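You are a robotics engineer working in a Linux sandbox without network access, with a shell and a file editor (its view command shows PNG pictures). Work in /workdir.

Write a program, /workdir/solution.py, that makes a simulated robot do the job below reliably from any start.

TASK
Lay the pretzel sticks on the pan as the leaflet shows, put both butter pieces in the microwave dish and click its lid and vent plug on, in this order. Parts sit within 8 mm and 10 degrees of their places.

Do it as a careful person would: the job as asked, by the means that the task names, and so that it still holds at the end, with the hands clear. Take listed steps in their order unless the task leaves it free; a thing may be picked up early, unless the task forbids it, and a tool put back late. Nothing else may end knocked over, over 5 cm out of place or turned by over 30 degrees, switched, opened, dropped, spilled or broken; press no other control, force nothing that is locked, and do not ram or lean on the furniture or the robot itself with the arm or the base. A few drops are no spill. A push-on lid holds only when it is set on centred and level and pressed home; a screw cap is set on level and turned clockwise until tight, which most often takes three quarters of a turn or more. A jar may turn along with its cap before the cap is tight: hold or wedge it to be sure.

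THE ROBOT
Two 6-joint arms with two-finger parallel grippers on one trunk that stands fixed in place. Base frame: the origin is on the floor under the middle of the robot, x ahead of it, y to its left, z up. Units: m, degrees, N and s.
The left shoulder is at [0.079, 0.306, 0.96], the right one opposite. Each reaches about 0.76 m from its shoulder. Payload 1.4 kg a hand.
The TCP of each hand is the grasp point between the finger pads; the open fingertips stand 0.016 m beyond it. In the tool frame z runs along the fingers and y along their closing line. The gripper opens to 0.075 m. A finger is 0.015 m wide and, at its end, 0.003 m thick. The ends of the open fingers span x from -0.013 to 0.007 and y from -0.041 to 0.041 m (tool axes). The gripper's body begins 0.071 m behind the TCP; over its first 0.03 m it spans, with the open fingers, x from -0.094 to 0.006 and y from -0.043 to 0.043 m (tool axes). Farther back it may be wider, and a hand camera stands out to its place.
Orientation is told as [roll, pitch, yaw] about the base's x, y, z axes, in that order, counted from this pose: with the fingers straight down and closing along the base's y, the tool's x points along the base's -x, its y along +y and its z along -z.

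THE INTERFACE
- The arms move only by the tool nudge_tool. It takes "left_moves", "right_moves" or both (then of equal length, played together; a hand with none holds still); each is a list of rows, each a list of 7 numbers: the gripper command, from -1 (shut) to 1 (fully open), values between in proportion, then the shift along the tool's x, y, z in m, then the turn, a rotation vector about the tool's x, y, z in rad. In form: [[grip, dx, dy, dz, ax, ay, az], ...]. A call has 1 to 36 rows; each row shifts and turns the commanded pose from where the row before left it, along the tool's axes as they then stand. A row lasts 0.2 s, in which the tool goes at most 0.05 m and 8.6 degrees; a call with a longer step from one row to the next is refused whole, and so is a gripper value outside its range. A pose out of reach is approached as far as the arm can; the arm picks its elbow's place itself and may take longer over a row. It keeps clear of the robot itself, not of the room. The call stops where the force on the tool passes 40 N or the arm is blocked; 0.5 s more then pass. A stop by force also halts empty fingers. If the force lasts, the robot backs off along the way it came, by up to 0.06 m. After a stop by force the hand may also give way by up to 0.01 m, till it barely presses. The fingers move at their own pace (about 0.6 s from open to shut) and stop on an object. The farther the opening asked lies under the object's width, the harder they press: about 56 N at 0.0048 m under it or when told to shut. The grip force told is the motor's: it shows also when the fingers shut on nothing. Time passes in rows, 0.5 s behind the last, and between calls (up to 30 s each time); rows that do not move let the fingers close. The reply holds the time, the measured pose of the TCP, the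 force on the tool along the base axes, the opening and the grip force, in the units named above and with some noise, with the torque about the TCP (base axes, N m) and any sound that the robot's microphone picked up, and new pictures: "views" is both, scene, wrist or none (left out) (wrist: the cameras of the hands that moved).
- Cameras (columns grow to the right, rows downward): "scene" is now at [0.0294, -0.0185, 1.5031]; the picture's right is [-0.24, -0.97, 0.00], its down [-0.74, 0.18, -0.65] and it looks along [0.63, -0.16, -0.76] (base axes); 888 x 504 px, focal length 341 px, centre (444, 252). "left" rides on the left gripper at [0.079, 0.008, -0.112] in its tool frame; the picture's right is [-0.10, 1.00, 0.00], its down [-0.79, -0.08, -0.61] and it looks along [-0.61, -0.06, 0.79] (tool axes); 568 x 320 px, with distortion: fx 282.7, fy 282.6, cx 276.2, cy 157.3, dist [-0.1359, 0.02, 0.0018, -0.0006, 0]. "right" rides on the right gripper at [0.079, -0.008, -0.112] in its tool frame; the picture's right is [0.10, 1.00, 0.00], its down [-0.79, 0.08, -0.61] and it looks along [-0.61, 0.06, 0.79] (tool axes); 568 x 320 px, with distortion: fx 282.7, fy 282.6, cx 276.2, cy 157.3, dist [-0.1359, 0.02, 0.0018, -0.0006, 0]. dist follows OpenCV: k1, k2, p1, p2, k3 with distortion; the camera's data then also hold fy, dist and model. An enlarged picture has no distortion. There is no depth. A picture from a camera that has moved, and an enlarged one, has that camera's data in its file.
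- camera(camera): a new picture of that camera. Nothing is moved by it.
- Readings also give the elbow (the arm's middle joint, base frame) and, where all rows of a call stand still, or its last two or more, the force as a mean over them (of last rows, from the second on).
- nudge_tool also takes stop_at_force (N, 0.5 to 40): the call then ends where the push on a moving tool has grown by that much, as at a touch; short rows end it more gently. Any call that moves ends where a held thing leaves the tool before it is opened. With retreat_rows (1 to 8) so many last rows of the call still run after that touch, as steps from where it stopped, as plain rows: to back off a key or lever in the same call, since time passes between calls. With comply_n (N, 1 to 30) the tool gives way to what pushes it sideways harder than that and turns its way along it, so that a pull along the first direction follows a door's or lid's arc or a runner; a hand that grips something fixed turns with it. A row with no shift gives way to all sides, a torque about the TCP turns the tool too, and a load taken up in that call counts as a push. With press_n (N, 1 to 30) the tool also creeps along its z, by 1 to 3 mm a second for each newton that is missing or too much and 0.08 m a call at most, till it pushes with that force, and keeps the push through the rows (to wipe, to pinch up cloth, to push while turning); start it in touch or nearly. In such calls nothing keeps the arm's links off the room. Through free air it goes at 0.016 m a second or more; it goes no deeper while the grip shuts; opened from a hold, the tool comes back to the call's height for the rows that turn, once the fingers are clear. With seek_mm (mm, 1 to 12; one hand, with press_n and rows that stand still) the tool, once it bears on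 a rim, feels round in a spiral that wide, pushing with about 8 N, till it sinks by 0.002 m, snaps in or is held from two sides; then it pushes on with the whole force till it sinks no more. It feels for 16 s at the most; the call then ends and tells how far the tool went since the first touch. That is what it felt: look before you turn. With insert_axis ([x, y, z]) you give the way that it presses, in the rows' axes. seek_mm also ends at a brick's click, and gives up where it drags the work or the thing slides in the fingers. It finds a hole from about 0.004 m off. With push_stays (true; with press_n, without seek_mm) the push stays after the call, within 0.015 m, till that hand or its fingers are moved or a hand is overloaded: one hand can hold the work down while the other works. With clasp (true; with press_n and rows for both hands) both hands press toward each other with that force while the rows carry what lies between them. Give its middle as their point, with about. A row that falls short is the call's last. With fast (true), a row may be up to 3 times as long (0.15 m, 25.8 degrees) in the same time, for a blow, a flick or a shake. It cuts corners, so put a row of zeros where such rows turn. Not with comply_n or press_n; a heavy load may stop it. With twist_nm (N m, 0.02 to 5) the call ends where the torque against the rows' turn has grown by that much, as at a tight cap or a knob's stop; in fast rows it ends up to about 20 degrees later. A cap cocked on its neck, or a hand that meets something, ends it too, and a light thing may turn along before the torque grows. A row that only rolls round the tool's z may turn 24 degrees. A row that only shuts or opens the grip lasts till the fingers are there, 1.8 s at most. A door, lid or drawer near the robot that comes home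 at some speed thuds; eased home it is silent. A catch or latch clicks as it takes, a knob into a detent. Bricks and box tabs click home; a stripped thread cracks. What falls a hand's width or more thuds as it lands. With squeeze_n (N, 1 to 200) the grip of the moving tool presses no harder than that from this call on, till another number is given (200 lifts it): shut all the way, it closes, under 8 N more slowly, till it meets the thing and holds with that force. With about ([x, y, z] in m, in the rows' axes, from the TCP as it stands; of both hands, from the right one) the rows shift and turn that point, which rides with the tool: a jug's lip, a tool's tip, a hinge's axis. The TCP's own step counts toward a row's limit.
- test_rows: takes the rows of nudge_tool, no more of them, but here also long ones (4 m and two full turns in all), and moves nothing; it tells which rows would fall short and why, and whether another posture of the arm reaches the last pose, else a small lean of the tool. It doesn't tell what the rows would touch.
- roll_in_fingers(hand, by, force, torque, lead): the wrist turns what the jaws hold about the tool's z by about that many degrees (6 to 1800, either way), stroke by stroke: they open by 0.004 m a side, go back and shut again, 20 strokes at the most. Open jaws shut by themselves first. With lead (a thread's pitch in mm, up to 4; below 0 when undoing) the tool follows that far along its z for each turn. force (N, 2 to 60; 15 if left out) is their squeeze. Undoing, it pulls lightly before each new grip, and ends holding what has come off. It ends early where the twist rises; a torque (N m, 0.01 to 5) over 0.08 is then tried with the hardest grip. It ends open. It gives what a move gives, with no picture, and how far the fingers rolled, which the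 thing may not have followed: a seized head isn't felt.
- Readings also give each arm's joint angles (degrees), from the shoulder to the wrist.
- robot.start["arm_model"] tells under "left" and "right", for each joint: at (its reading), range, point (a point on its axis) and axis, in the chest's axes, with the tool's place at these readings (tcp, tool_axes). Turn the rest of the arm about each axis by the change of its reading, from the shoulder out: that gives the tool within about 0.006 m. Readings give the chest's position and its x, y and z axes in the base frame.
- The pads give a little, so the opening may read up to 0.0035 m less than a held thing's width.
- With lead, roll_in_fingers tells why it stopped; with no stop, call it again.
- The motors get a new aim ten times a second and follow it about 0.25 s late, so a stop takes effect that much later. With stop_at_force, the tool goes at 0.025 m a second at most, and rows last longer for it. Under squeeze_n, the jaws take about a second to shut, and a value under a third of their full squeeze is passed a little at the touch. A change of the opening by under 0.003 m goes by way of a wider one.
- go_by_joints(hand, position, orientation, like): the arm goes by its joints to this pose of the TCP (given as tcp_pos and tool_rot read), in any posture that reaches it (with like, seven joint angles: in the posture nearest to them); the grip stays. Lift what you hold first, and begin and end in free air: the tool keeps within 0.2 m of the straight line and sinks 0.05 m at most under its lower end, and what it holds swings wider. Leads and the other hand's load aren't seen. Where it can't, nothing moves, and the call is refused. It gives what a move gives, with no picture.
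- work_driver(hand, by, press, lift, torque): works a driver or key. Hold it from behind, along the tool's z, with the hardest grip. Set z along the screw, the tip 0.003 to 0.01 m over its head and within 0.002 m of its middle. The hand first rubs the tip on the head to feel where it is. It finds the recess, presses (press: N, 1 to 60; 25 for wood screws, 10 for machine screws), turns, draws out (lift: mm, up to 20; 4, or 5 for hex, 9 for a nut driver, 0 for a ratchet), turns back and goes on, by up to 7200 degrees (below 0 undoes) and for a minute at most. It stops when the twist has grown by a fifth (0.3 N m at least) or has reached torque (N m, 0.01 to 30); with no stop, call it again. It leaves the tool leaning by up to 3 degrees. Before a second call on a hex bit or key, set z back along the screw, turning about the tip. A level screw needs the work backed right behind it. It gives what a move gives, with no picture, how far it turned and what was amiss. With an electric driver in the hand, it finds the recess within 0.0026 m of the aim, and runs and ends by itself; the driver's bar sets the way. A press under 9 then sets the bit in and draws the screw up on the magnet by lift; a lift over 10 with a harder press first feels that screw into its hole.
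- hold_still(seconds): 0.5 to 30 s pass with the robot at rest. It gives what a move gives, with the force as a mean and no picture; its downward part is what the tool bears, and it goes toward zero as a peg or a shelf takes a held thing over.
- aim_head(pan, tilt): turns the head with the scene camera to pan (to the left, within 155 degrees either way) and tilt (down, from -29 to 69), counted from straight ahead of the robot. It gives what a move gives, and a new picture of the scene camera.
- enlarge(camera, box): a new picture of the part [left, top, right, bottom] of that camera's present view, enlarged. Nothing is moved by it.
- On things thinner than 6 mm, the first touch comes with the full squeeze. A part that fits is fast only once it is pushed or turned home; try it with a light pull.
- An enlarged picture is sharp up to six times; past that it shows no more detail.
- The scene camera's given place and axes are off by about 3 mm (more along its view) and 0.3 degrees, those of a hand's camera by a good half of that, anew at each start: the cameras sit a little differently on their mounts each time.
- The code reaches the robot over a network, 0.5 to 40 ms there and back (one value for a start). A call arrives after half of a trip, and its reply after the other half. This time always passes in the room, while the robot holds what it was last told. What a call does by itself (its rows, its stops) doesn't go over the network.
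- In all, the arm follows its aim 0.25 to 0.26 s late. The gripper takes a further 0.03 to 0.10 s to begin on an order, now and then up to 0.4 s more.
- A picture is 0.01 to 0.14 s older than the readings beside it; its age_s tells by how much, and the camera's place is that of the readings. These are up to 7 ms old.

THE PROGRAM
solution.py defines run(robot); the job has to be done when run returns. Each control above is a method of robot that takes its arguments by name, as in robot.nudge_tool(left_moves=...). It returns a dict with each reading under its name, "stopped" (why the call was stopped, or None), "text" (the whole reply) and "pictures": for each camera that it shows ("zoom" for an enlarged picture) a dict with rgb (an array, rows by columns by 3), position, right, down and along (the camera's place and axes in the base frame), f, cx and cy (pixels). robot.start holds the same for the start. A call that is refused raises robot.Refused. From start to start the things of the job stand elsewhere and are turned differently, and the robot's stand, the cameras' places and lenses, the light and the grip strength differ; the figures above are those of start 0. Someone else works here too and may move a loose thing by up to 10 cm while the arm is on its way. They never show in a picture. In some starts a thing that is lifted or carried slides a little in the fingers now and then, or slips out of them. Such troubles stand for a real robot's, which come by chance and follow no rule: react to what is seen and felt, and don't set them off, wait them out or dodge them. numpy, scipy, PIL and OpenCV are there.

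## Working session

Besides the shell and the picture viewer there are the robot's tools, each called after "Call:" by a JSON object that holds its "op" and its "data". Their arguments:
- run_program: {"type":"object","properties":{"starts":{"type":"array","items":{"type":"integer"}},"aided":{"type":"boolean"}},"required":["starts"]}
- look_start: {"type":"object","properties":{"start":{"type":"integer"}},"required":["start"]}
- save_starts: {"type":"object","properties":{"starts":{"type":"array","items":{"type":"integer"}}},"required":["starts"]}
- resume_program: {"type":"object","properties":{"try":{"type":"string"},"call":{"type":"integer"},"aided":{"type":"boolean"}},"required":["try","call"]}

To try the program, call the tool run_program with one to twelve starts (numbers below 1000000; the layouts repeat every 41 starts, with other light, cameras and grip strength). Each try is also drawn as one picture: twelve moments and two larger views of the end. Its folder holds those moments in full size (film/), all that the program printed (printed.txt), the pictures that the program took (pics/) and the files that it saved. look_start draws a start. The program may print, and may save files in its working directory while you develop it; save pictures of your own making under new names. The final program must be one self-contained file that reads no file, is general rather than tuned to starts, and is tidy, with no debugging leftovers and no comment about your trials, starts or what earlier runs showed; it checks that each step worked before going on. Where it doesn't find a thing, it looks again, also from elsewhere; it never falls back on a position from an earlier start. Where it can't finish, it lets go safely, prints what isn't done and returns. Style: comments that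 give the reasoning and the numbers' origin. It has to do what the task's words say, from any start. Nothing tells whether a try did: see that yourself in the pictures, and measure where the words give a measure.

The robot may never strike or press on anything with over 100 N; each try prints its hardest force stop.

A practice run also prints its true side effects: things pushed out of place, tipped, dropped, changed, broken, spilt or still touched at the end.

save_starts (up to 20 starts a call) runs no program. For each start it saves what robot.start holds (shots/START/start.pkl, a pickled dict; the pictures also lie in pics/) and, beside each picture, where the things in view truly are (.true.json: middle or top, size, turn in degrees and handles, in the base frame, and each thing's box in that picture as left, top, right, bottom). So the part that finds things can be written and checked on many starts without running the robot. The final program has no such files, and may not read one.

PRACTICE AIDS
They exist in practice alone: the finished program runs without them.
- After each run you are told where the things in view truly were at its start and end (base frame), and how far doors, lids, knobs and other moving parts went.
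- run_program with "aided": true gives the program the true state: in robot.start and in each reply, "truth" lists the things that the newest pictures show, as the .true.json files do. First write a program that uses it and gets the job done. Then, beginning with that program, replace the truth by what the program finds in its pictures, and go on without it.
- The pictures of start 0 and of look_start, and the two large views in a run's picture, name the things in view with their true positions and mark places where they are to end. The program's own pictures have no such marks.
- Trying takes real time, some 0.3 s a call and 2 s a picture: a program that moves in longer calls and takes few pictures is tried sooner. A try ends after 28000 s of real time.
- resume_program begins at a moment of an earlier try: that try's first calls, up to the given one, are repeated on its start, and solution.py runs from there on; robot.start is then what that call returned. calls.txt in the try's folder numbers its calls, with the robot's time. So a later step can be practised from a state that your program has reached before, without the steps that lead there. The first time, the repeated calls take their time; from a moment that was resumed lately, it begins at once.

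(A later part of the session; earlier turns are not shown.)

```bash
cd /workdir && ls src dev runs | head -80 && cat dev/gripx.py && cat build.sh
```

```text
dev:
base0.py
c1.py
c2.py
c3.py
cal.pkl
cmd.py
col.py
conf.py
dent.py
drift.py
e1.py
e2.py
ed.py
exp.py
exp2.py
f1.py
force.py
grips.py
gripx.py
hooks.py
hunt.py
jt.py
k1.py
kin0.py
land.py
lg.sh
lib.py
m.py
med_left.png
med_right.png
mont.py
mv.py
nudge.py
ph.py
plug.py
press.py
rel.py
rows.py
s2.py
shelf.py
src_027
src_029
src_031
src_034
stk.py
stk2.py
stk3.py
summ.py
t1.py
t2.py
t3.py
t4.py
t4a.py
t5.py
t6.py
t7.py
t8.py
t9.py
vis0.py
which.py
x1.py
x2.py
x_survey.py

runs:
002_start1
004_start25
004_start4
005_start25
006_start4
007_start0
007_start14
007_start17
007_start8
008_start30
009_start0
009_start11
009_start14
009_start17
# ---- grip experiment ----
import random
METHODS = [(0.020, 2), (0.0, 2), (0.0, 1), (0.020, 1), (0.017, 1.5)]
def _do(s):
    rnd = random.Random(str(s.robot.start['left_contact_force']))
    for arm in s.arms: arm.move(arm.park, 0.045)
    s.head.aim(0, 58); survey(s.world, s.head); arm = s.arms[0]; s.gauge(arm, s.world.one(Pan))
    for part in s.world.all(Stick):
        try:
            pl = Planner(s.world, part)
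            opts = [(c + b.cost, g) for c, g in grasps(type(part))[:12] for b in [pl.berth(arm, part.place, g, True)] if b]
            if not opts or time.time() - T0 > 620: continue
            g = cheapest(opts)[1]; arm.opening = FULL_GAP
            s.travel(arm, Planner(s.world).viewpoint(arm, pl.berth(arm, part.place, g, True).at(part.place)))
            s.look(arm, part, doubtful=part)
            b = Planner(s.world, part, steady=True).berth(arm, part.place, g, True)
            if not b: continue
            s.close_in(arm, part, b.opening, lambda: b.at(part.place))
            for k in range(30):
                m = rnd.randrange(len(METHODS)); g0 = arm.gap; ev = ''
                try: arm.grip(METHODS[m][0], 2, squeeze_n=METHODS[m][1])
                except Setback as e: ev = '!'
                w = arm.gap + arm.squeeze * DOUGH_GIVE
                note('GX', m, k, '%.1f %.1f %.1f %.1f' % (g0 * 1e3, arm.gap * 1e3, arm.squeeze, w * 1e3), ev or '-')
                arm.grip(b.opening)
                if w < 0.0245 or ev or time.time() - T0 > 700: break
        except Setback: pass
        s.rise(arm)
Job.do = _do
#!/bin/bash
# build.sh [dev files...] : concatenates src/*.py (and dev hooks) into solution.py
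out=${OUT:-solution.py}
: > $out
first=1
for f in src/*.py "$@"; do
  [ $first = 1 ] || printf '\n\n' >> $out
  first=0
  cat $f >> $out
done
python3 -m py_compile $out && wc -l $out
```

```bash
cd /workdir && grep -n "def find_corner" -A70 src/50_survey.py
```

```text
19:def find_corner(view):
20-    """(x, y) of the table's front left corner: where the wood ends towards the robot and to the left."""
21-    xs, ys = np.arange(0.1, 0.9, 0.002), np.arange(-0.3, 0.9, 0.002)
22-    rgb = np.nan_to_num(view.sample(view.rgb, view.project(level_grid(xs, ys))))
23-    wood = likeness(rgb, WOOD, 0.15) > 0.5
24-    rows = np.flatnonzero(wood[:, ys < 0.3].mean(1) > 0.5)
25-    if not len(rows):
26-        raise Setback("the table is not to be seen")
27-    # The top's front face shows too, for about 1 cm; it is darker than the top.
28-    strip = slice(rows[0], rows[0] + 14)
29-    front = rows[0] + 2 + np.diff(np.median(tones(rgb[strip])[:, ys < 0.3, 0], axis=1))[1:].argmax()
30-    columns = np.flatnonzero(wood[front:front + 30].mean(0) > 0.3)
31-    return np.array([xs[front], ys[columns[-1]]])
32-
33-
34-def specks(view):
35-    """Density of small dark spots: where brightness curves upward in every direction."""
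36-    (xx, xy), (_, yy) = map(np.gradient, np.gradient(np.log(view.rgb.sum(2) + 24)))
37-    return blur((xx + yy) / 2 - np.hypot((xx - yy) / 2, xy) > 0.02, 3)
38-
39-
40-class Chart:
41-    """The table as from above: a view of its left half and one of its right, resampled on its plane."""
42-    step = 0.002
43-
44-    def __init__(self, views, corner):
45-        self.views, self.corner = views, corner
46-        self.points = level_grid(corner[0] + np.arange(-0.04, TABLE_DEPTH, self.step),
47-                                 corner[1] + np.arange(-TABLE_WIDTH, 0.04, self.step))
48-        left, right = (view.sample(np.dstack([view.rgb, specks(view)]), view.project(self.points))
49-                       for view in self.views)
50-        layers = np.nan_to_num(np.where(np.isfinite(left), left, right))
51-        tone, self.rgb, self.specks = tones(layers[..., :3]), blur(layers[..., :3], 0.7), np.minimum(layers[..., 3] / 0.05, 1)
52-        # The wood is the measure of the camera's colour cast and of the uneven light.
53-        camera = views[0].camera
54-        if isinstance(camera, Head):
55-            camera.cast = np.median(tone[likeness(self.rgb, WOOD, 0.08) > 0.5][:, 1:], axis=0) - WOOD
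56-        wood = self.like(WOOD, 0.04) + 1e-4
57-        self.light = tone[..., 0] - blur(tone[..., 0] * wood, 0.07 / self.step) / blur(wood, 0.07 / self.step)
58-        # Edges by their direction, as twice its angle, so that clutter averages out.
59-        slopes = np.gradient(tone * (1, 2, 2), axis=(0, 1))
60-        doubled = ((slopes[0] + 1j * slopes[1]) ** 2).sum(2)
61-        self.edges = np.complex64(doubled / (np.abs(doubled) + 0.05 ** 2))
62-        self.open = np.ones(wood.shape, np.float32)     # where no part has been found yet
63-        self.leaflets = self.find_leaflets()
64-        self.bare = self.open.copy()                    # where nothing at all has
65-
66-    def like(self, colour, tint):
67-        return likeness(self.rgb, self.views[0].camera.cast + colour, tint)
68-
69-    def find_leaflets(self):
70-        """Boxes for the cards that stand at the back, leaning away by 15 degrees or more."""
71-        paper = (self.like((0.01, 0.03), 0.07) > 0.5) & (self.points[..., 0] > self.corner[0] + 0.3)
72-        boxes = []
73-        for outline in cv2.findContours(np.uint8(paper), cv2.RETR_EXTERNAL, cv2.CHAIN_APPROX_NONE)[0]:
74-            hull = cv2.convexHull(outline)
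75-            if cv2.contourArea(hull) * self.step ** 2 < 0.01 or hull[..., 1].max() < len(paper) - 9:
76-                continue
77-            cv2.fillConvexPoly(self.open, hull, 0)
78-            corners = [self.points[row, column] for column, row in cv2.approxPolyDP(hull, 3, True)[:, 0]]
79-            sides = [(a, b) for a, b in zip(corners, np.roll(corners, 1, 0)) if abs(a[1] - b[1]) > 0.12]
80-            if sides:
81-                a, b = sorted(min(sides, key=lambda side: side[0][0] + side[1][0]), key=lambda end: end[1])
82-                foot = flat(*(a + b) / 2, math.atan2(a[0] - b[0], b[1] - a[1]))
83-                card = Box.between((0, -norm(b - a) / 2, 0), (0.1, norm(b - a) / 2, 0.28))
84-                boxes.append(card.at(foot @ frame(rotation=turn((0, 15 * DEG, 0)))))
85-        return boxes
86-
87-    def view_of(self, point):
88-        return self.views[int(point[1] < self.corner[1] - TABLE_WIDTH / 2)]
89-
```

```bash
cd /workdir && tail -5 solution.py && ls runs | tail -14 && sed -n 1,18p src/50_survey.py && grep -n "def survey" -A75 src/50_survey.py
```

```text
                arm.grip(b.opening)
                if w < 0.0245 or ev or time.time() - T0 > 700: break
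        except Setback: pass
        s.rise(arm)
Job.do = _do
034_start155
034_start78
035_start126
035_start127
035_start129
035_start132
035_start134
035_start135
035_start136
035_start141
035_start151
035_start160
035_start164
035_start178
# ---------------------------------------------------------------------------------------------
# Finding the things with the head camera
# ---------------------------------------------------------------------------------------------

WOOD = (0.25, 0.41)                 # the table's colour
TABLE_DEPTH, TABLE_WIDTH = 0.47, 1.04   # of the part that this job uses, from the front left corner
FAINT, CLEAR = 0.03, 0.09           # scores of finds: things in full view get 0.07 to 0.8, clutter up to 0.07
SURE = 0.25                         # the half butter stick gets up to 0.2 as a whole one


def blur(image, sigma):
    return cv2.GaussianBlur(np.asarray(image, np.float32), (0, 0), sigma)


def level_grid(xs, ys):
    return np.stack(np.meshgrid(xs, ys, [TABLE], indexing="ij"), -1)[:, :, 0]


228:def survey(world, head):
229-    """Find everything anew."""
230-    head.wide.refresh()
231-    world.corner = find_corner(head.wide)
232-    chart = Chart([head.zoom(apply(flat(*world.corner, TABLE), [(x, y, 0) for x in (-0.04, TABLE_DEPTH) for y in ys]))
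233-                   for ys in ((0.04, -0.66), (-0.34, -TABLE_WIDTH))], world.corner)
234-    world.fixed = furniture(world.corner) + chart.leaflets
235-    held, found = [thing for thing in world.things if thing.holder], []
236-    for kind in world.kinds:
237-        known = [thing for thing in world.all(kind) if thing not in held]
238-        count = kind.count - sum(isinstance(thing, kind) for thing in held)
239-        if count:
240-            found += merge(known, chart.find(kind, count, supports_among(found, world), world.lost), head.wide)[:count]
241-        for part, thing in itertools.product(world.things, found):
242-            if type(part.carrier) is type(thing):
243-                part.carrier = thing
244-    for thing in world.things:
245-        if thing not in found + held:
246-            world.forget(thing)
247-    world.things = found + held
248-    for thing in found:
249-        if thing not in world.slots:
250-            # By now butter may hide the divider, but a dish that was shifted hasn't been turned round.
251-            if isinstance(thing, Dish):
252-                thing.pose = thing.pose @ flat(0, 0, 0, math.pi * (thing.pose[:3, 0] @ world.dish_heading < 0))
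253-                world.dish_heading = thing.pose[:3, 0]
254-            admit(world, thing, chart.view_of(thing.centre))
255-
256-
257-def spot_missing(world, view, kind):
258-    """Look in a hand's view for one more thing of a kind.  Tells whether there is one."""
259-    chart = Chart([view, view], world.corner)
260-    for thing in world.things:
261-        chart.claim(thing)
262-    for score, thing in chart.find(kind, 1, supports_among(world.things, world)):
263-        if score > CLEAR:
264-            world.things.append(thing)
265-            admit(world, thing, view)
266-            return True
267-    return False
```

Call:
{"op": "run_program", "data": {"starts": [126,127,132,134,136,141], "aided": true}}

```text
start 126: the program ran to its end; ended at 553 s after 232 calls; force stops 0; side effects: salted stick broken; picture: runs/036_start126/film.png
truly, at the start (base frame, m): fluted pan middle [0.414, -0.098, 0.734], turned -85.0 degrees; salted pretzel stick middle [0.41, 0.389, 0.751], turned 0.0 degrees; rye pretzel stick middle [0.411, 0.201, 0.751], turned -1.0 degrees; salted pretzel stick middle [0.414, 0.342, 0.751], turned -1.0 degrees; rye pretzel stick middle [0.405, 0.295, 0.751], turned 1.0 degrees; salted pretzel stick middle [0.288, 0.11, 0.746], turned 169.0 degrees; rye pretzel stick middle [0.268, 0.25, 0.737], turned -108.0 degrees; salted pretzel stick middle [0.413, 0.248, 0.751], turned 0.0 degrees; microwave dish middle [0.382, -0.398, 0.748], turned -84.0 degrees; whole butter stick middle [0.286, -0.452, 0.747], turned -90.0 degrees; half butter stick middle [0.286, -0.298, 0.747], turned 152.0 degrees; microwave dish lid middle [0.496, -0.405, 0.737], turned -95.0 degrees; vent plug middle [0.28, -0.065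, 0.736], turned -91.0 degrees; plug rest middle [0.277, -0.21, 0.731], turned -90.0 degrees; butter board middle [0.285, -0.407, 0.728], turned -90.0 degrees; dough board middle [0.41, 0.248, 0.732], turned -90.0 degrees
truly, at the end (base frame, m): fluted pan middle [0.414, -0.098, 0.734], turned -85.0 degrees; salted pretzel stick middle [0.41, 0.389, 0.751], turned 0.0 degrees; rye pretzel stick middle [0.411, 0.201, 0.751], turned -1.0 degrees; salted pretzel stick middle [0.414, 0.341, 0.751], turned -1.0 degrees; rye pretzel stick middle [0.405, 0.295, 0.751], turned 1.0 degrees; salted pretzel stick middle [0.286, 0.111, 0.746], turned 170.0 degrees; rye pretzel stick middle [0.268, 0.25, 0.737], turned -108.0 degrees; salted pretzel stick middle [0.413, 0.249, 0.751], turned 0.0 degrees; microwave dish middle [0.382, -0.398, 0.748], turned -84.0 degrees; whole butter stick middle [0.286, -0.452, 0.747], turned -90.0 degrees; half butter stick middle [0.286, -0.298, 0.747], turned 152.0 degrees; microwave dish lid middle [0.496, -0.405, 0.737], turned -95.0 degrees; vent plug middle [0.28, -0.065, 0.736], turned -91.0 degrees; dough board middle [0.41, 0.248, 0.732], turned -90.0 degrees; butter board middle [0.285, -0.407, 0.728], turned -90.0 degrees; caddy handle middle [0.292, -0.655, 0.751], turned 0.0 degrees

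start 127: the program ran to its end; ended at 510 s after 220 calls; force stops 0; side effects: salted stick broken; rye stick broken; salted stick broken; salted stick broken; picture: runs/036_start127/film.png
truly, at the start (base frame, m): fluted pan middle [0.439, -0.042, 0.734], turned -90.0 degrees; salted pretzel stick middle [0.437, 0.443, 0.751], turned -5.0 degrees; rye pretzel stick middle [0.425, 0.301, 0.751], turned -152.0 degrees; salted pretzel stick middle [0.437, 0.396, 0.751], turned -6.0 degrees; rye pretzel stick middle [0.275, 0.303, 0.737], turned 87.0 degrees; salted pretzel stick middle [0.413, 0.21, 0.751], turned -4.0 degrees; rye pretzel stick middle [0.418, 0.162, 0.751], turned -5.0 degrees; salted pretzel stick middle [0.248, 0.125, 0.737], turned -82.0 degrees; microwave dish middle [0.38, -0.347, 0.748], turned -93.0 degrees; whole butter stick middle [0.27, -0.403, 0.747], turned -93.0 degrees; half butter stick middle [0.245, -0.285, 0.747], turned 43.0 degrees; microwave dish lid middle [0.48, -0.369, 0.737], turned -89.0 degrees; vent plug middle [0.267, -0.064, 0.736], turned 2.0 degrees; dough board middle [0.425, 0.303, 0.732], turned -95.0 degrees; plug rest middle [0.277, -0.16, 0.731], turned -90.0 degrees; butter board middle [0.273, -0.358, 0.728], turned -93.0 degrees
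truly, at the end (base frame, m): fluted pan middle [0.398, -0.031, 0.734], turned -90.0 degrees; salted pretzel stick middle [0.437, 0.445, 0.751], turned -5.0 degrees; rye pretzel stick middle [0.425, 0.3, 0.751], turned -152.0 degrees; salted pretzel stick middle [0.436, 0.394, 0.751], turned -6.0 degrees; rye pretzel stick middle [0.275, 0.303, 0.737], turned 87.0 degrees; salted pretzel stick middle [0.413, 0.21, 0.751], turned -3.0 degrees; rye pretzel stick middle [0.418, 0.164, 0.751], turned -5.0 degrees; salted pretzel stick middle [0.259, 0.132, 0.737], turned -90.0 degrees; microwave dish middle [0.38, -0.347, 0.748], turned -93.0 degrees; whole butter stick middle [0.27, -0.403, 0.747], turned -93.0 degrees; half butter stick middle [0.245, -0.285, 0.747], turned 43.0 degrees; microwave dish lid middle [0.48, -0.369, 0.737], turned -89.0 degrees; vent plug middle [0.267, -0.064, 0.736], turned 2.0 degrees; dough board middle [0.425, 0.303, 0.732], turned -95.0 degrees; leaflet middle [0.637, 0.188, 0.83], turned -90.0 degrees; caddy handle middle [0.292, -0.605, 0.751], turned 0.0 degrees

start 132: the program ran to its end; ended at 590 s after 250 calls; force stops 0; side effects: salted stick broken; picture: runs/036_start132/film.png
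truly, at the start (base frame, m): fluted pan middle [0.464, -0.067, 0.734], turned 90.0 degrees; salted pretzel stick middle [0.471, 0.412, 0.751], turned 0.0 degrees; rye pretzel stick middle [0.33, 0.288, 0.737], turned 88.0 degrees; salted pretzel stick middle [0.475, 0.365, 0.751], turned -1.0 degrees; rye pretzel stick middle [0.466, 0.318, 0.751], turned 1.0 degrees; salted pretzel stick middle [0.468, 0.2, 0.751], turned -13.0 degrees; rye pretzel stick middle [0.366, 0.133, 0.748], turned -2.0 degrees; salted pretzel stick middle [0.474, 0.271, 0.751], turned -1.0 degrees; microwave dish middle [0.444, -0.344, 0.748], turned -93.0 degrees; whole butter stick middle [0.324, -0.401, 0.747], turned -99.0 degrees; half butter stick middle [0.32, -0.073, 0.741], turned 87.0 degrees; microwave dish lid middle [0.545, -0.355, 0.737], turned -90.0 degrees; vent plug middle [0.322, 0.011, 0.736], turned -27.0 degrees; plug rest middle [0.327, -0.16, 0.731], turned -90.0 degrees; butter board middle [0.332, -0.356, 0.728], turned -99.0 degrees; dough board middle [0.471, 0.271, 0.732], turned -90.0 degrees
truly, at the end (base frame, m): fluted pan middle [0.464, -0.067, 0.734], turned 90.0 degrees; salted pretzel stick middle [0.472, 0.412, 0.751], turned 0.0 degrees; rye pretzel stick middle [0.33, 0.288, 0.737], turned 88.0 degrees; salted pretzel stick middle [0.474, 0.365, 0.751], turned -1.0 degrees; rye pretzel stick middle [0.466, 0.318, 0.751], turned 1.0 degrees; salted pretzel stick middle [0.467, 0.2, 0.751], turned -13.0 degrees; rye pretzel stick middle [0.364, 0.134, 0.748], turned -2.0 degrees; salted pretzel stick middle [0.473, 0.27, 0.751], turned 0.0 degrees; microwave dish middle [0.444, -0.344, 0.748], turned -93.0 degrees; whole butter stick middle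 [0.324, -0.401, 0.747], turned -99.0 degrees; half butter stick middle [0.32, -0.073, 0.741], turned 87.0 degrees; microwave dish lid middle [0.545, -0.355, 0.737], turned -90.0 degrees; vent plug middle [0.322, 0.011, 0.736], turned -27.0 degrees; dough board middle [0.471, 0.271, 0.732], turned -90.0 degrees; caddy handle middle [0.342, -0.605, 0.751], turned 0.0 degrees; leaflet middle [0.697, 0.201, 0.83], turned -84.0 degrees

start 134: the program ran to its end; ended at 545 s after 233 calls; force stops 0; side effects: salted stick broken; picture: runs/036_start134/film.png
truly, at the start (base frame, m): fluted pan middle [0.42, -0.063, 0.734], turned -92.0 degrees; salted pretzel stick middle [0.41, 0.439, 0.751], turned 0.0 degrees; rye pretzel stick middle [0.291, 0.255, 0.737], turned 98.0 degrees; salted pretzel stick middle [0.414, 0.392, 0.751], turned -1.0 degrees; rye pretzel stick middle [0.405, 0.345, 0.751], turned 1.0 degrees; salted pretzel stick middle [0.401, 0.246, 0.751], turned -173.0 degrees; rye pretzel stick middle [0.302, 0.136, 0.748], turned -10.0 degrees; salted pretzel stick middle [0.413, 0.298, 0.751], turned 0.0 degrees; microwave dish middle [0.396, -0.352, 0.748], turned -88.0 degrees; whole butter stick middle [0.292, -0.397, 0.747], turned -95.0 degrees; half butter stick middle [0.303, -0.276, 0.747], turned -95.0 degrees; microwave dish lid middle [0.495, -0.355, 0.737], turned -90.0 degrees; vent plug middle [0.299, -0.017, 0.736], turned 75.0 degrees; butter board middle [0.296, -0.352, 0.728], turned -95.0 degrees; plug rest middle [0.277, -0.16, 0.731], turned -90.0 degrees; dough board middle [0.41, 0.298, 0.732], turned -90.0 degrees
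truly, at the end (base frame, m): fluted pan middle [0.42, -0.063, 0.734], turned -92.0 degrees; salted pretzel stick middle [0.411, 0.437, 0.751], turned 0.0 degrees; rye pretzel stick middle [0.291, 0.255, 0.737], turned 98.0 degrees; salted pretzel stick middle [0.414, 0.392, 0.751], turned -1.0 degrees; rye pretzel stick middle [0.405, 0.345, 0.751], turned 1.0 degrees; salted pretzel stick middle [0.401, 0.249, 0.751], turned -173.0 degrees; rye pretzel stick middle [0.3, 0.136, 0.747], turned -11.0 degrees; salted pretzel stick middle [0.413, 0.298, 0.751], turned 0.0 degrees; microwave dish middle [0.396, -0.352, 0.748], turned -88.0 degrees; whole butter stick middle [0.292, -0.397, 0.747], turned -95.0 degrees; half butter stick middle [0.303, -0.276, 0.747], turned -95.0 degrees; microwave dish lid middle [0.495, -0.355, 0.737], turned -90.0 degrees; vent plug middle [0.299, -0.017, 0.736], turned 75.0 degrees; dough board middle [0.41, 0.298, 0.732], turned -90.0 degrees; caddy handle middle [0.292, -0.605, 0.751], turned 0.0 degrees; caddy slat middle [0.347, -0.6, 0.753], turned -90.0 degrees

start 136: the program ran to its end; ended at 504 s after 216 calls; force stops 0; side effects: salted stick broken; picture: runs/036_start136/film.png
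truly, at the start (base frame, m): fluted pan middle [0.469, 0.004, 0.734], turned -87.0 degrees; salted pretzel stick middle [0.469, 0.494, 0.751], turned 3.0 degrees; rye pretzel stick middle [0.48, 0.306, 0.751], turned 2.0 degrees; salted pretzel stick middle [0.476, 0.447, 0.751], turned 2.0 degrees; rye pretzel stick middle [0.469, 0.4, 0.751], turned 4.0 degrees; salted pretzel stick middle [0.316, 0.246, 0.737], turned 104.0 degrees; rye pretzel stick middle [0.488, 0.212, 0.751], turned 2.0 degrees; salted pretzel stick middle [0.479, 0.353, 0.751], turned 3.0 degrees; microwave dish middle [0.447, -0.288, 0.748], turned -95.0 degrees; whole butter stick middle [0.34, -0.272, 0.747], turned 108.0 degrees; half butter stick middle [0.298, 0.087, 0.741], turned 131.0 degrees; microwave dish lid middle [0.553, -0.292, 0.737], turned -87.0 degrees; vent plug middle [0.327, -0.026, 0.736], turned -44.0 degrees; plug rest middle [0.327, -0.11, 0.731], turned -90.0 degrees; butter board middle [0.333, -0.291, 0.728], turned -83.0 degrees; dough board middle [0.477, 0.353, 0.732], turned -87.0 degrees
truly, at the end (base frame, m): fluted pan middle [0.469, 0.004, 0.734], turned -87.0 degrees; salted pretzel stick middle [0.469, 0.495, 0.751], turned 3.0 degrees; rye pretzel stick middle [0.48, 0.306, 0.751], turned 2.0 degrees; salted pretzel stick middle [0.475, 0.449, 0.751], turned 2.0 degrees; rye pretzel stick middle [0.469, 0.399, 0.751], turned 4.0 degrees; salted pretzel stick middle [0.315, 0.246, 0.737], turned 104.0 degrees; rye pretzel stick middle [0.488, 0.212, 0.751], turned 2.0 degrees; salted pretzel stick middle [0.48, 0.352, 0.751], turned 3.0 degrees; microwave dish middle [0.447, -0.288, 0.748], turned -95.0 degrees; whole butter stick middle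 [0.34, -0.272, 0.747], turned 108.0 degrees; half butter stick middle [0.298, 0.087, 0.741], turned 131.0 degrees; microwave dish lid middle [0.553, -0.292, 0.737], turned -87.0 degrees; vent plug middle [0.327, -0.026, 0.736], turned -44.0 degrees; dough board middle [0.477, 0.353, 0.732], turned -87.0 degrees; leaflet middle [0.703, 0.242, 0.83], turned -87.0 degrees; caddy handle middle [0.342, -0.555, 0.751], turned 0.0 degrees

start 141: the program ran to its end; ended at 517 s after 223 calls; force stops 0; side effects: salted stick broken; salted stick broken; picture: runs/036_start141/film.png
truly, at the start (base frame, m): fluted pan middle [0.526, -0.171, 0.734], turned -90.0 degrees; salted pretzel stick middle [0.51, 0.339, 0.751], turned 0.0 degrees; rye pretzel stick middle [0.511, 0.151, 0.751], turned -1.0 degrees; salted pretzel stick middle [0.514, 0.292, 0.751], turned -1.0 degrees; rye pretzel stick middle [0.505, 0.245, 0.751], turned 1.0 degrees; salted pretzel stick middle [0.506, 0.104, 0.751], turned 1.0 degrees; rye pretzel stick middle [0.376, 0.091, 0.737], turned 92.0 degrees; salted pretzel stick middle [0.513, 0.198, 0.751], turned 0.0 degrees; microwave dish middle [0.493, -0.463, 0.748], turned -89.0 degrees; whole butter stick middle [0.392, -0.528, 0.747], turned -126.0 degrees; half butter stick middle [0.395, -0.394, 0.747], turned 31.0 degrees; microwave dish lid middle [0.595, -0.455, 0.737], turned -90.0 degrees; vent plug middle [0.367, -0.085, 0.736], turned 144.0 degrees; plug rest middle [0.377, -0.26, 0.731], turned -90.0 degrees; dough board middle [0.51, 0.198, 0.732], turned -90.0 degrees; butter board middle [0.39, -0.455, 0.728], turned -90.0 degrees
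truly, at the end (base frame, m): fluted pan middle [0.526, -0.171, 0.734], turned -90.0 degrees; salted pretzel stick middle [0.509, 0.34, 0.751], turned 0.0 degrees; rye pretzel stick middle [0.511, 0.15, 0.751], turned -1.0 degrees; salted pretzel stick middle [0.514, 0.293, 0.751], turned -1.0 degrees; rye pretzel stick middle [0.505, 0.245, 0.751], turned 1.0 degrees; salted pretzel stick middle [0.506, 0.103, 0.751], turned 1.0 degrees; rye pretzel stick middle [0.376, 0.091, 0.737], turned 92.0 degrees; salted pretzel stick middle [0.513, 0.201, 0.751], turned 0.0 degrees; microwave dish middle [0.493, -0.463, 0.748], turned -89.0 degrees; whole butter stick middle [0.392, -0.528, 0.747], turned -126.0 degrees; half butter stick middle [0.395, -0.394, 0.747], turned 31.0 degrees; microwave dish lid middle [0.595, -0.455, 0.737], turned -90.0 degrees; vent plug middle [0.367, -0.085, 0.736], turned 144.0 degrees; dough board middle [0.51, 0.197, 0.732], turned -90.0 degrees; butter board middle [0.39, -0.455, 0.728], turned -90.0 degrees; caddy handle middle [0.392, -0.705, 0.751], turned 0.0 degrees
```

```bash
cd /workdir && cat runs/036_*/log.txt | grep '^GX' > /tmp/gx.txt; python3 - <<'E'
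import numpy as np
R=[l.split() for l in open('/tmp/gx.txt')]
M=[(0.020,2),(0,2),(0,1),(0.020,1),(0.017,1.5)]
for m in range(5):
    r=[x for x in R if int(x[1])==m]
    f=np.array([float(x[5]) for x in r]); w=np.array([float(x[6]) for x in r]); e=sum(x[7]=='!' for x in r)
    print(M[m],len(r),'force pct',np.percentile(f,[2,10,50,90,98]).round(1),'w pct',np.percentile(w,[2,10,50,90]).round(1),'dent',(w<24.5).sum(),'!',e)
for i,x in enumerate(R):
    if float(x[6])<24.5 or x[7]=='!': print(R[i-1][1:8],x[1:8])
E
for s in 126 127 132 134 136 141; do echo $s $(grep '^GX' runs/036_start$s/log.txt | awk '$7<24.5||$8=="!"' | wc -l); done
```

```text
(0.02, 2) 107 force pct [1.4 1.8 4.  4.9 5.4] w pct [24.8 25.3 25.7 26. ] dent 2 ! 1
(0, 2) 95 force pct [1.5 1.8 3.9 5.  5.4] w pct [25.1 25.2 25.7 26. ] dent 0 ! 0
(0, 1) 95 force pct [ 0.2  0.6  1.5  4.6 13.6] w pct [22.  25.4 25.9 26.5] dent 4 ! 0
(0.02, 1) 99 force pct [0.1 0.6 1.5 4.5 5. ] w pct [24.  25.4 25.9 26.4] dent 3 ! 1
(0.017, 1.5) 107 force pct [1.1 1.7 4.  4.8 5.2] w pct [21.6 25.2 25.6 26.1] dent 6 ! 0
['2', '10', '44.8', '18.5', '16.7', '30.9', '-'] ['3', '11', '44.8', '21.1', '1.5', '22.2', '-']
['0', '4', '44.9', '24.2', '1.8', '25.5', '-'] ['2', '5', '44.1', '19.1', '3.9', '22.0', '-']
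['3', '0', '44.9', '22.6', '4.3', '25.8', '-'] ['4', '1', '44.9', '17.9', '3.4', '20.4', '-']
['2', '15', '44.1', '23.0', '3.9', '25.9', '-'] ['3', '16', '44.9', '20.3', '0.0', '20.3', '!']
['4', '12', '44.9', '24.2', '1.9', '25.6', '-'] ['4', '13', '44.1', '19.9', '4.8', '23.5', '-']
['3', '1', '44.1', '25.4', '1.0', '26.1', '-'] ['4', '2', '44.1', '19.1', '4.7', '22.6', '-']
['1', '12', '44.1', '22.2', '4.8', '25.8', '-'] ['4', '13', '44.3', '18.2', '2.2', '19.8', '-']
['2', '18', '44.8', '22.0', '5.2', '25.8', '-'] ['2', '19', '44.1', '17.8', '5.7', '22.0', '-']
['2', '4', '44.5', '17.7', '17.6', '30.7', '-'] ['2', '5', '44.5', '20.1', '2.0', '21.6', '-']
['4', '14', '44.9', '24.1', '1.7', '25.4', '-'] ['4', '15', '44.2', '20.7', '4.8', '24.3', '-']
['3', '1', '44.5', '23.8', '1.0', '24.5', '-'] ['2', '2', '44.9', '23.1', '1.4', '24.1', '-']
['3', '19', '44.5', '25.8', '0.3', '26.0', '-'] ['3', '20', '44.9', '21.4', '3.7', '24.1', '-']
['2', '20', '44.2', '22.6', '4.6', '26.0', '-'] ['4', '21', '44.5', '18.2', '4.4', '21.5', '-']
['3', '4', '43.9', '21.1', '4.7', '24.6', '-'] ['0', '5', '44.2', '20.3', '5.1', '24.1', '!']
['2', '22', '44.2', '18.5', '13.2', '28.3', '-'] ['0', '23', '44.2', '20.8', '3.0', '23.0', '-']
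126 1
127 5
132 1
134 1
136 4
141 3
```

```bash
cd /workdir && for s in 126 127 132 134 136 141; do echo "== $s"; grep '^GX' runs/036_start$s/log.txt | awk '$7<25.0||$8=="!"||$6>5.6{print $2,$3,$4,$5,$6,$7,$8}'; done; grep -n "pinch\|squeeze" src/*.py | cut -c1-190
```

```text
== 126
2 10 44.8 18.5 16.7 30.9 -
3 11 44.8 21.1 1.5 22.2 -
== 127
2 5 44.1 19.1 3.9 22.0 -
4 1 44.9 17.9 3.4 20.4 -
3 16 44.9 20.3 0.0 20.3 !
4 13 44.1 19.9 4.8 23.5 -
4 2 44.1 19.1 4.7 22.6 -
== 132
4 13 44.3 18.2 2.2 19.8 -
4 5 44.1 22.0 3.7 24.7 -
1 11 44.5 23.8 1.5 24.9 -
3 28 44.3 20.1 7.9 25.9 -
2 29 44.3 23.6 1.3 24.6 -
== 134
1 17 44.1 22.4 5.7 26.6 -
2 19 44.1 17.8 5.7 22.0 -
== 136
2 4 44.5 17.7 17.6 30.7 -
2 5 44.5 20.1 2.0 21.6 -
4 15 44.2 20.7 4.8 24.3 -
0 0 43.9 20.7 5.6 24.8 -
3 1 44.5 23.8 1.0 24.5 -
2 2 44.9 23.1 1.4 24.1 -
3 20 44.9 21.4 3.7 24.1 -
== 141
4 21 44.5 18.2 4.4 21.5 -
3 4 43.9 21.1 4.7 24.6 -
0 5 44.2 20.3 5.1 24.1 !
2 22 44.2 18.5 13.2 28.3 -
0 23 44.2 20.8 3.0 23.0 -
src/20_shapes.py:7:DOUGH_GIVE = 0.00074                # by how much a stick narrows under a squeeze of 1 N
src/20_shapes.py:191:    pinch: the opening asked of the fingers.  squeeze: the limit on their force, N.
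src/20_shapes.py:204:    leans, swings, flop, pinch, weight, sink = (0.0,), (0.0,), 0.0, 0.0, 0.0, 0.0
src/20_shapes.py:210:        return self.squeeze < 10
src/20_shapes.py:245:    width, squeeze, pinch, weight, grip_zone = 0.0265, 2.0, 0.020, 0.5, (-0.007, 0.007)
src/20_shapes.py:283:    width, squeeze, grip_zone = 2 * BUTTER_HALF, 7.8, (-0.002, BUTTER_HALF)
src/20_shapes.py:314:    width, squeeze, weight, catch, grip_zone = 2 * KNOB_RADIUS, 40, 0.5, 24, (0.0025, KNOB_TOP)
src/20_shapes.py:339:    width, squeeze, catch, grip_zone = 2 * HEAD_RADIUS, 30, 6, (-0.002, HEAD_HALF)
src/40_arm.py:140:        self.reply, self.gap, self.squeeze = reply, reply[self.name + "_finger_gap"], reply[self.name + "_gripper_force"]
src/40_arm.py:306:        return 0.6 * part.width < self.gap < 1.15 * part.width and self.gap + self.squeeze * DOUGH_GIVE > self.opening + 0.002
src/70_job.py:175:        arm.grip(part.pinch, 2, squeeze_n=part.squeeze)     # a light grip takes up to 2 s to come to rest
src/70_job.py:329:            if not arm.held and arm.opening <= Stick.pinch:
```

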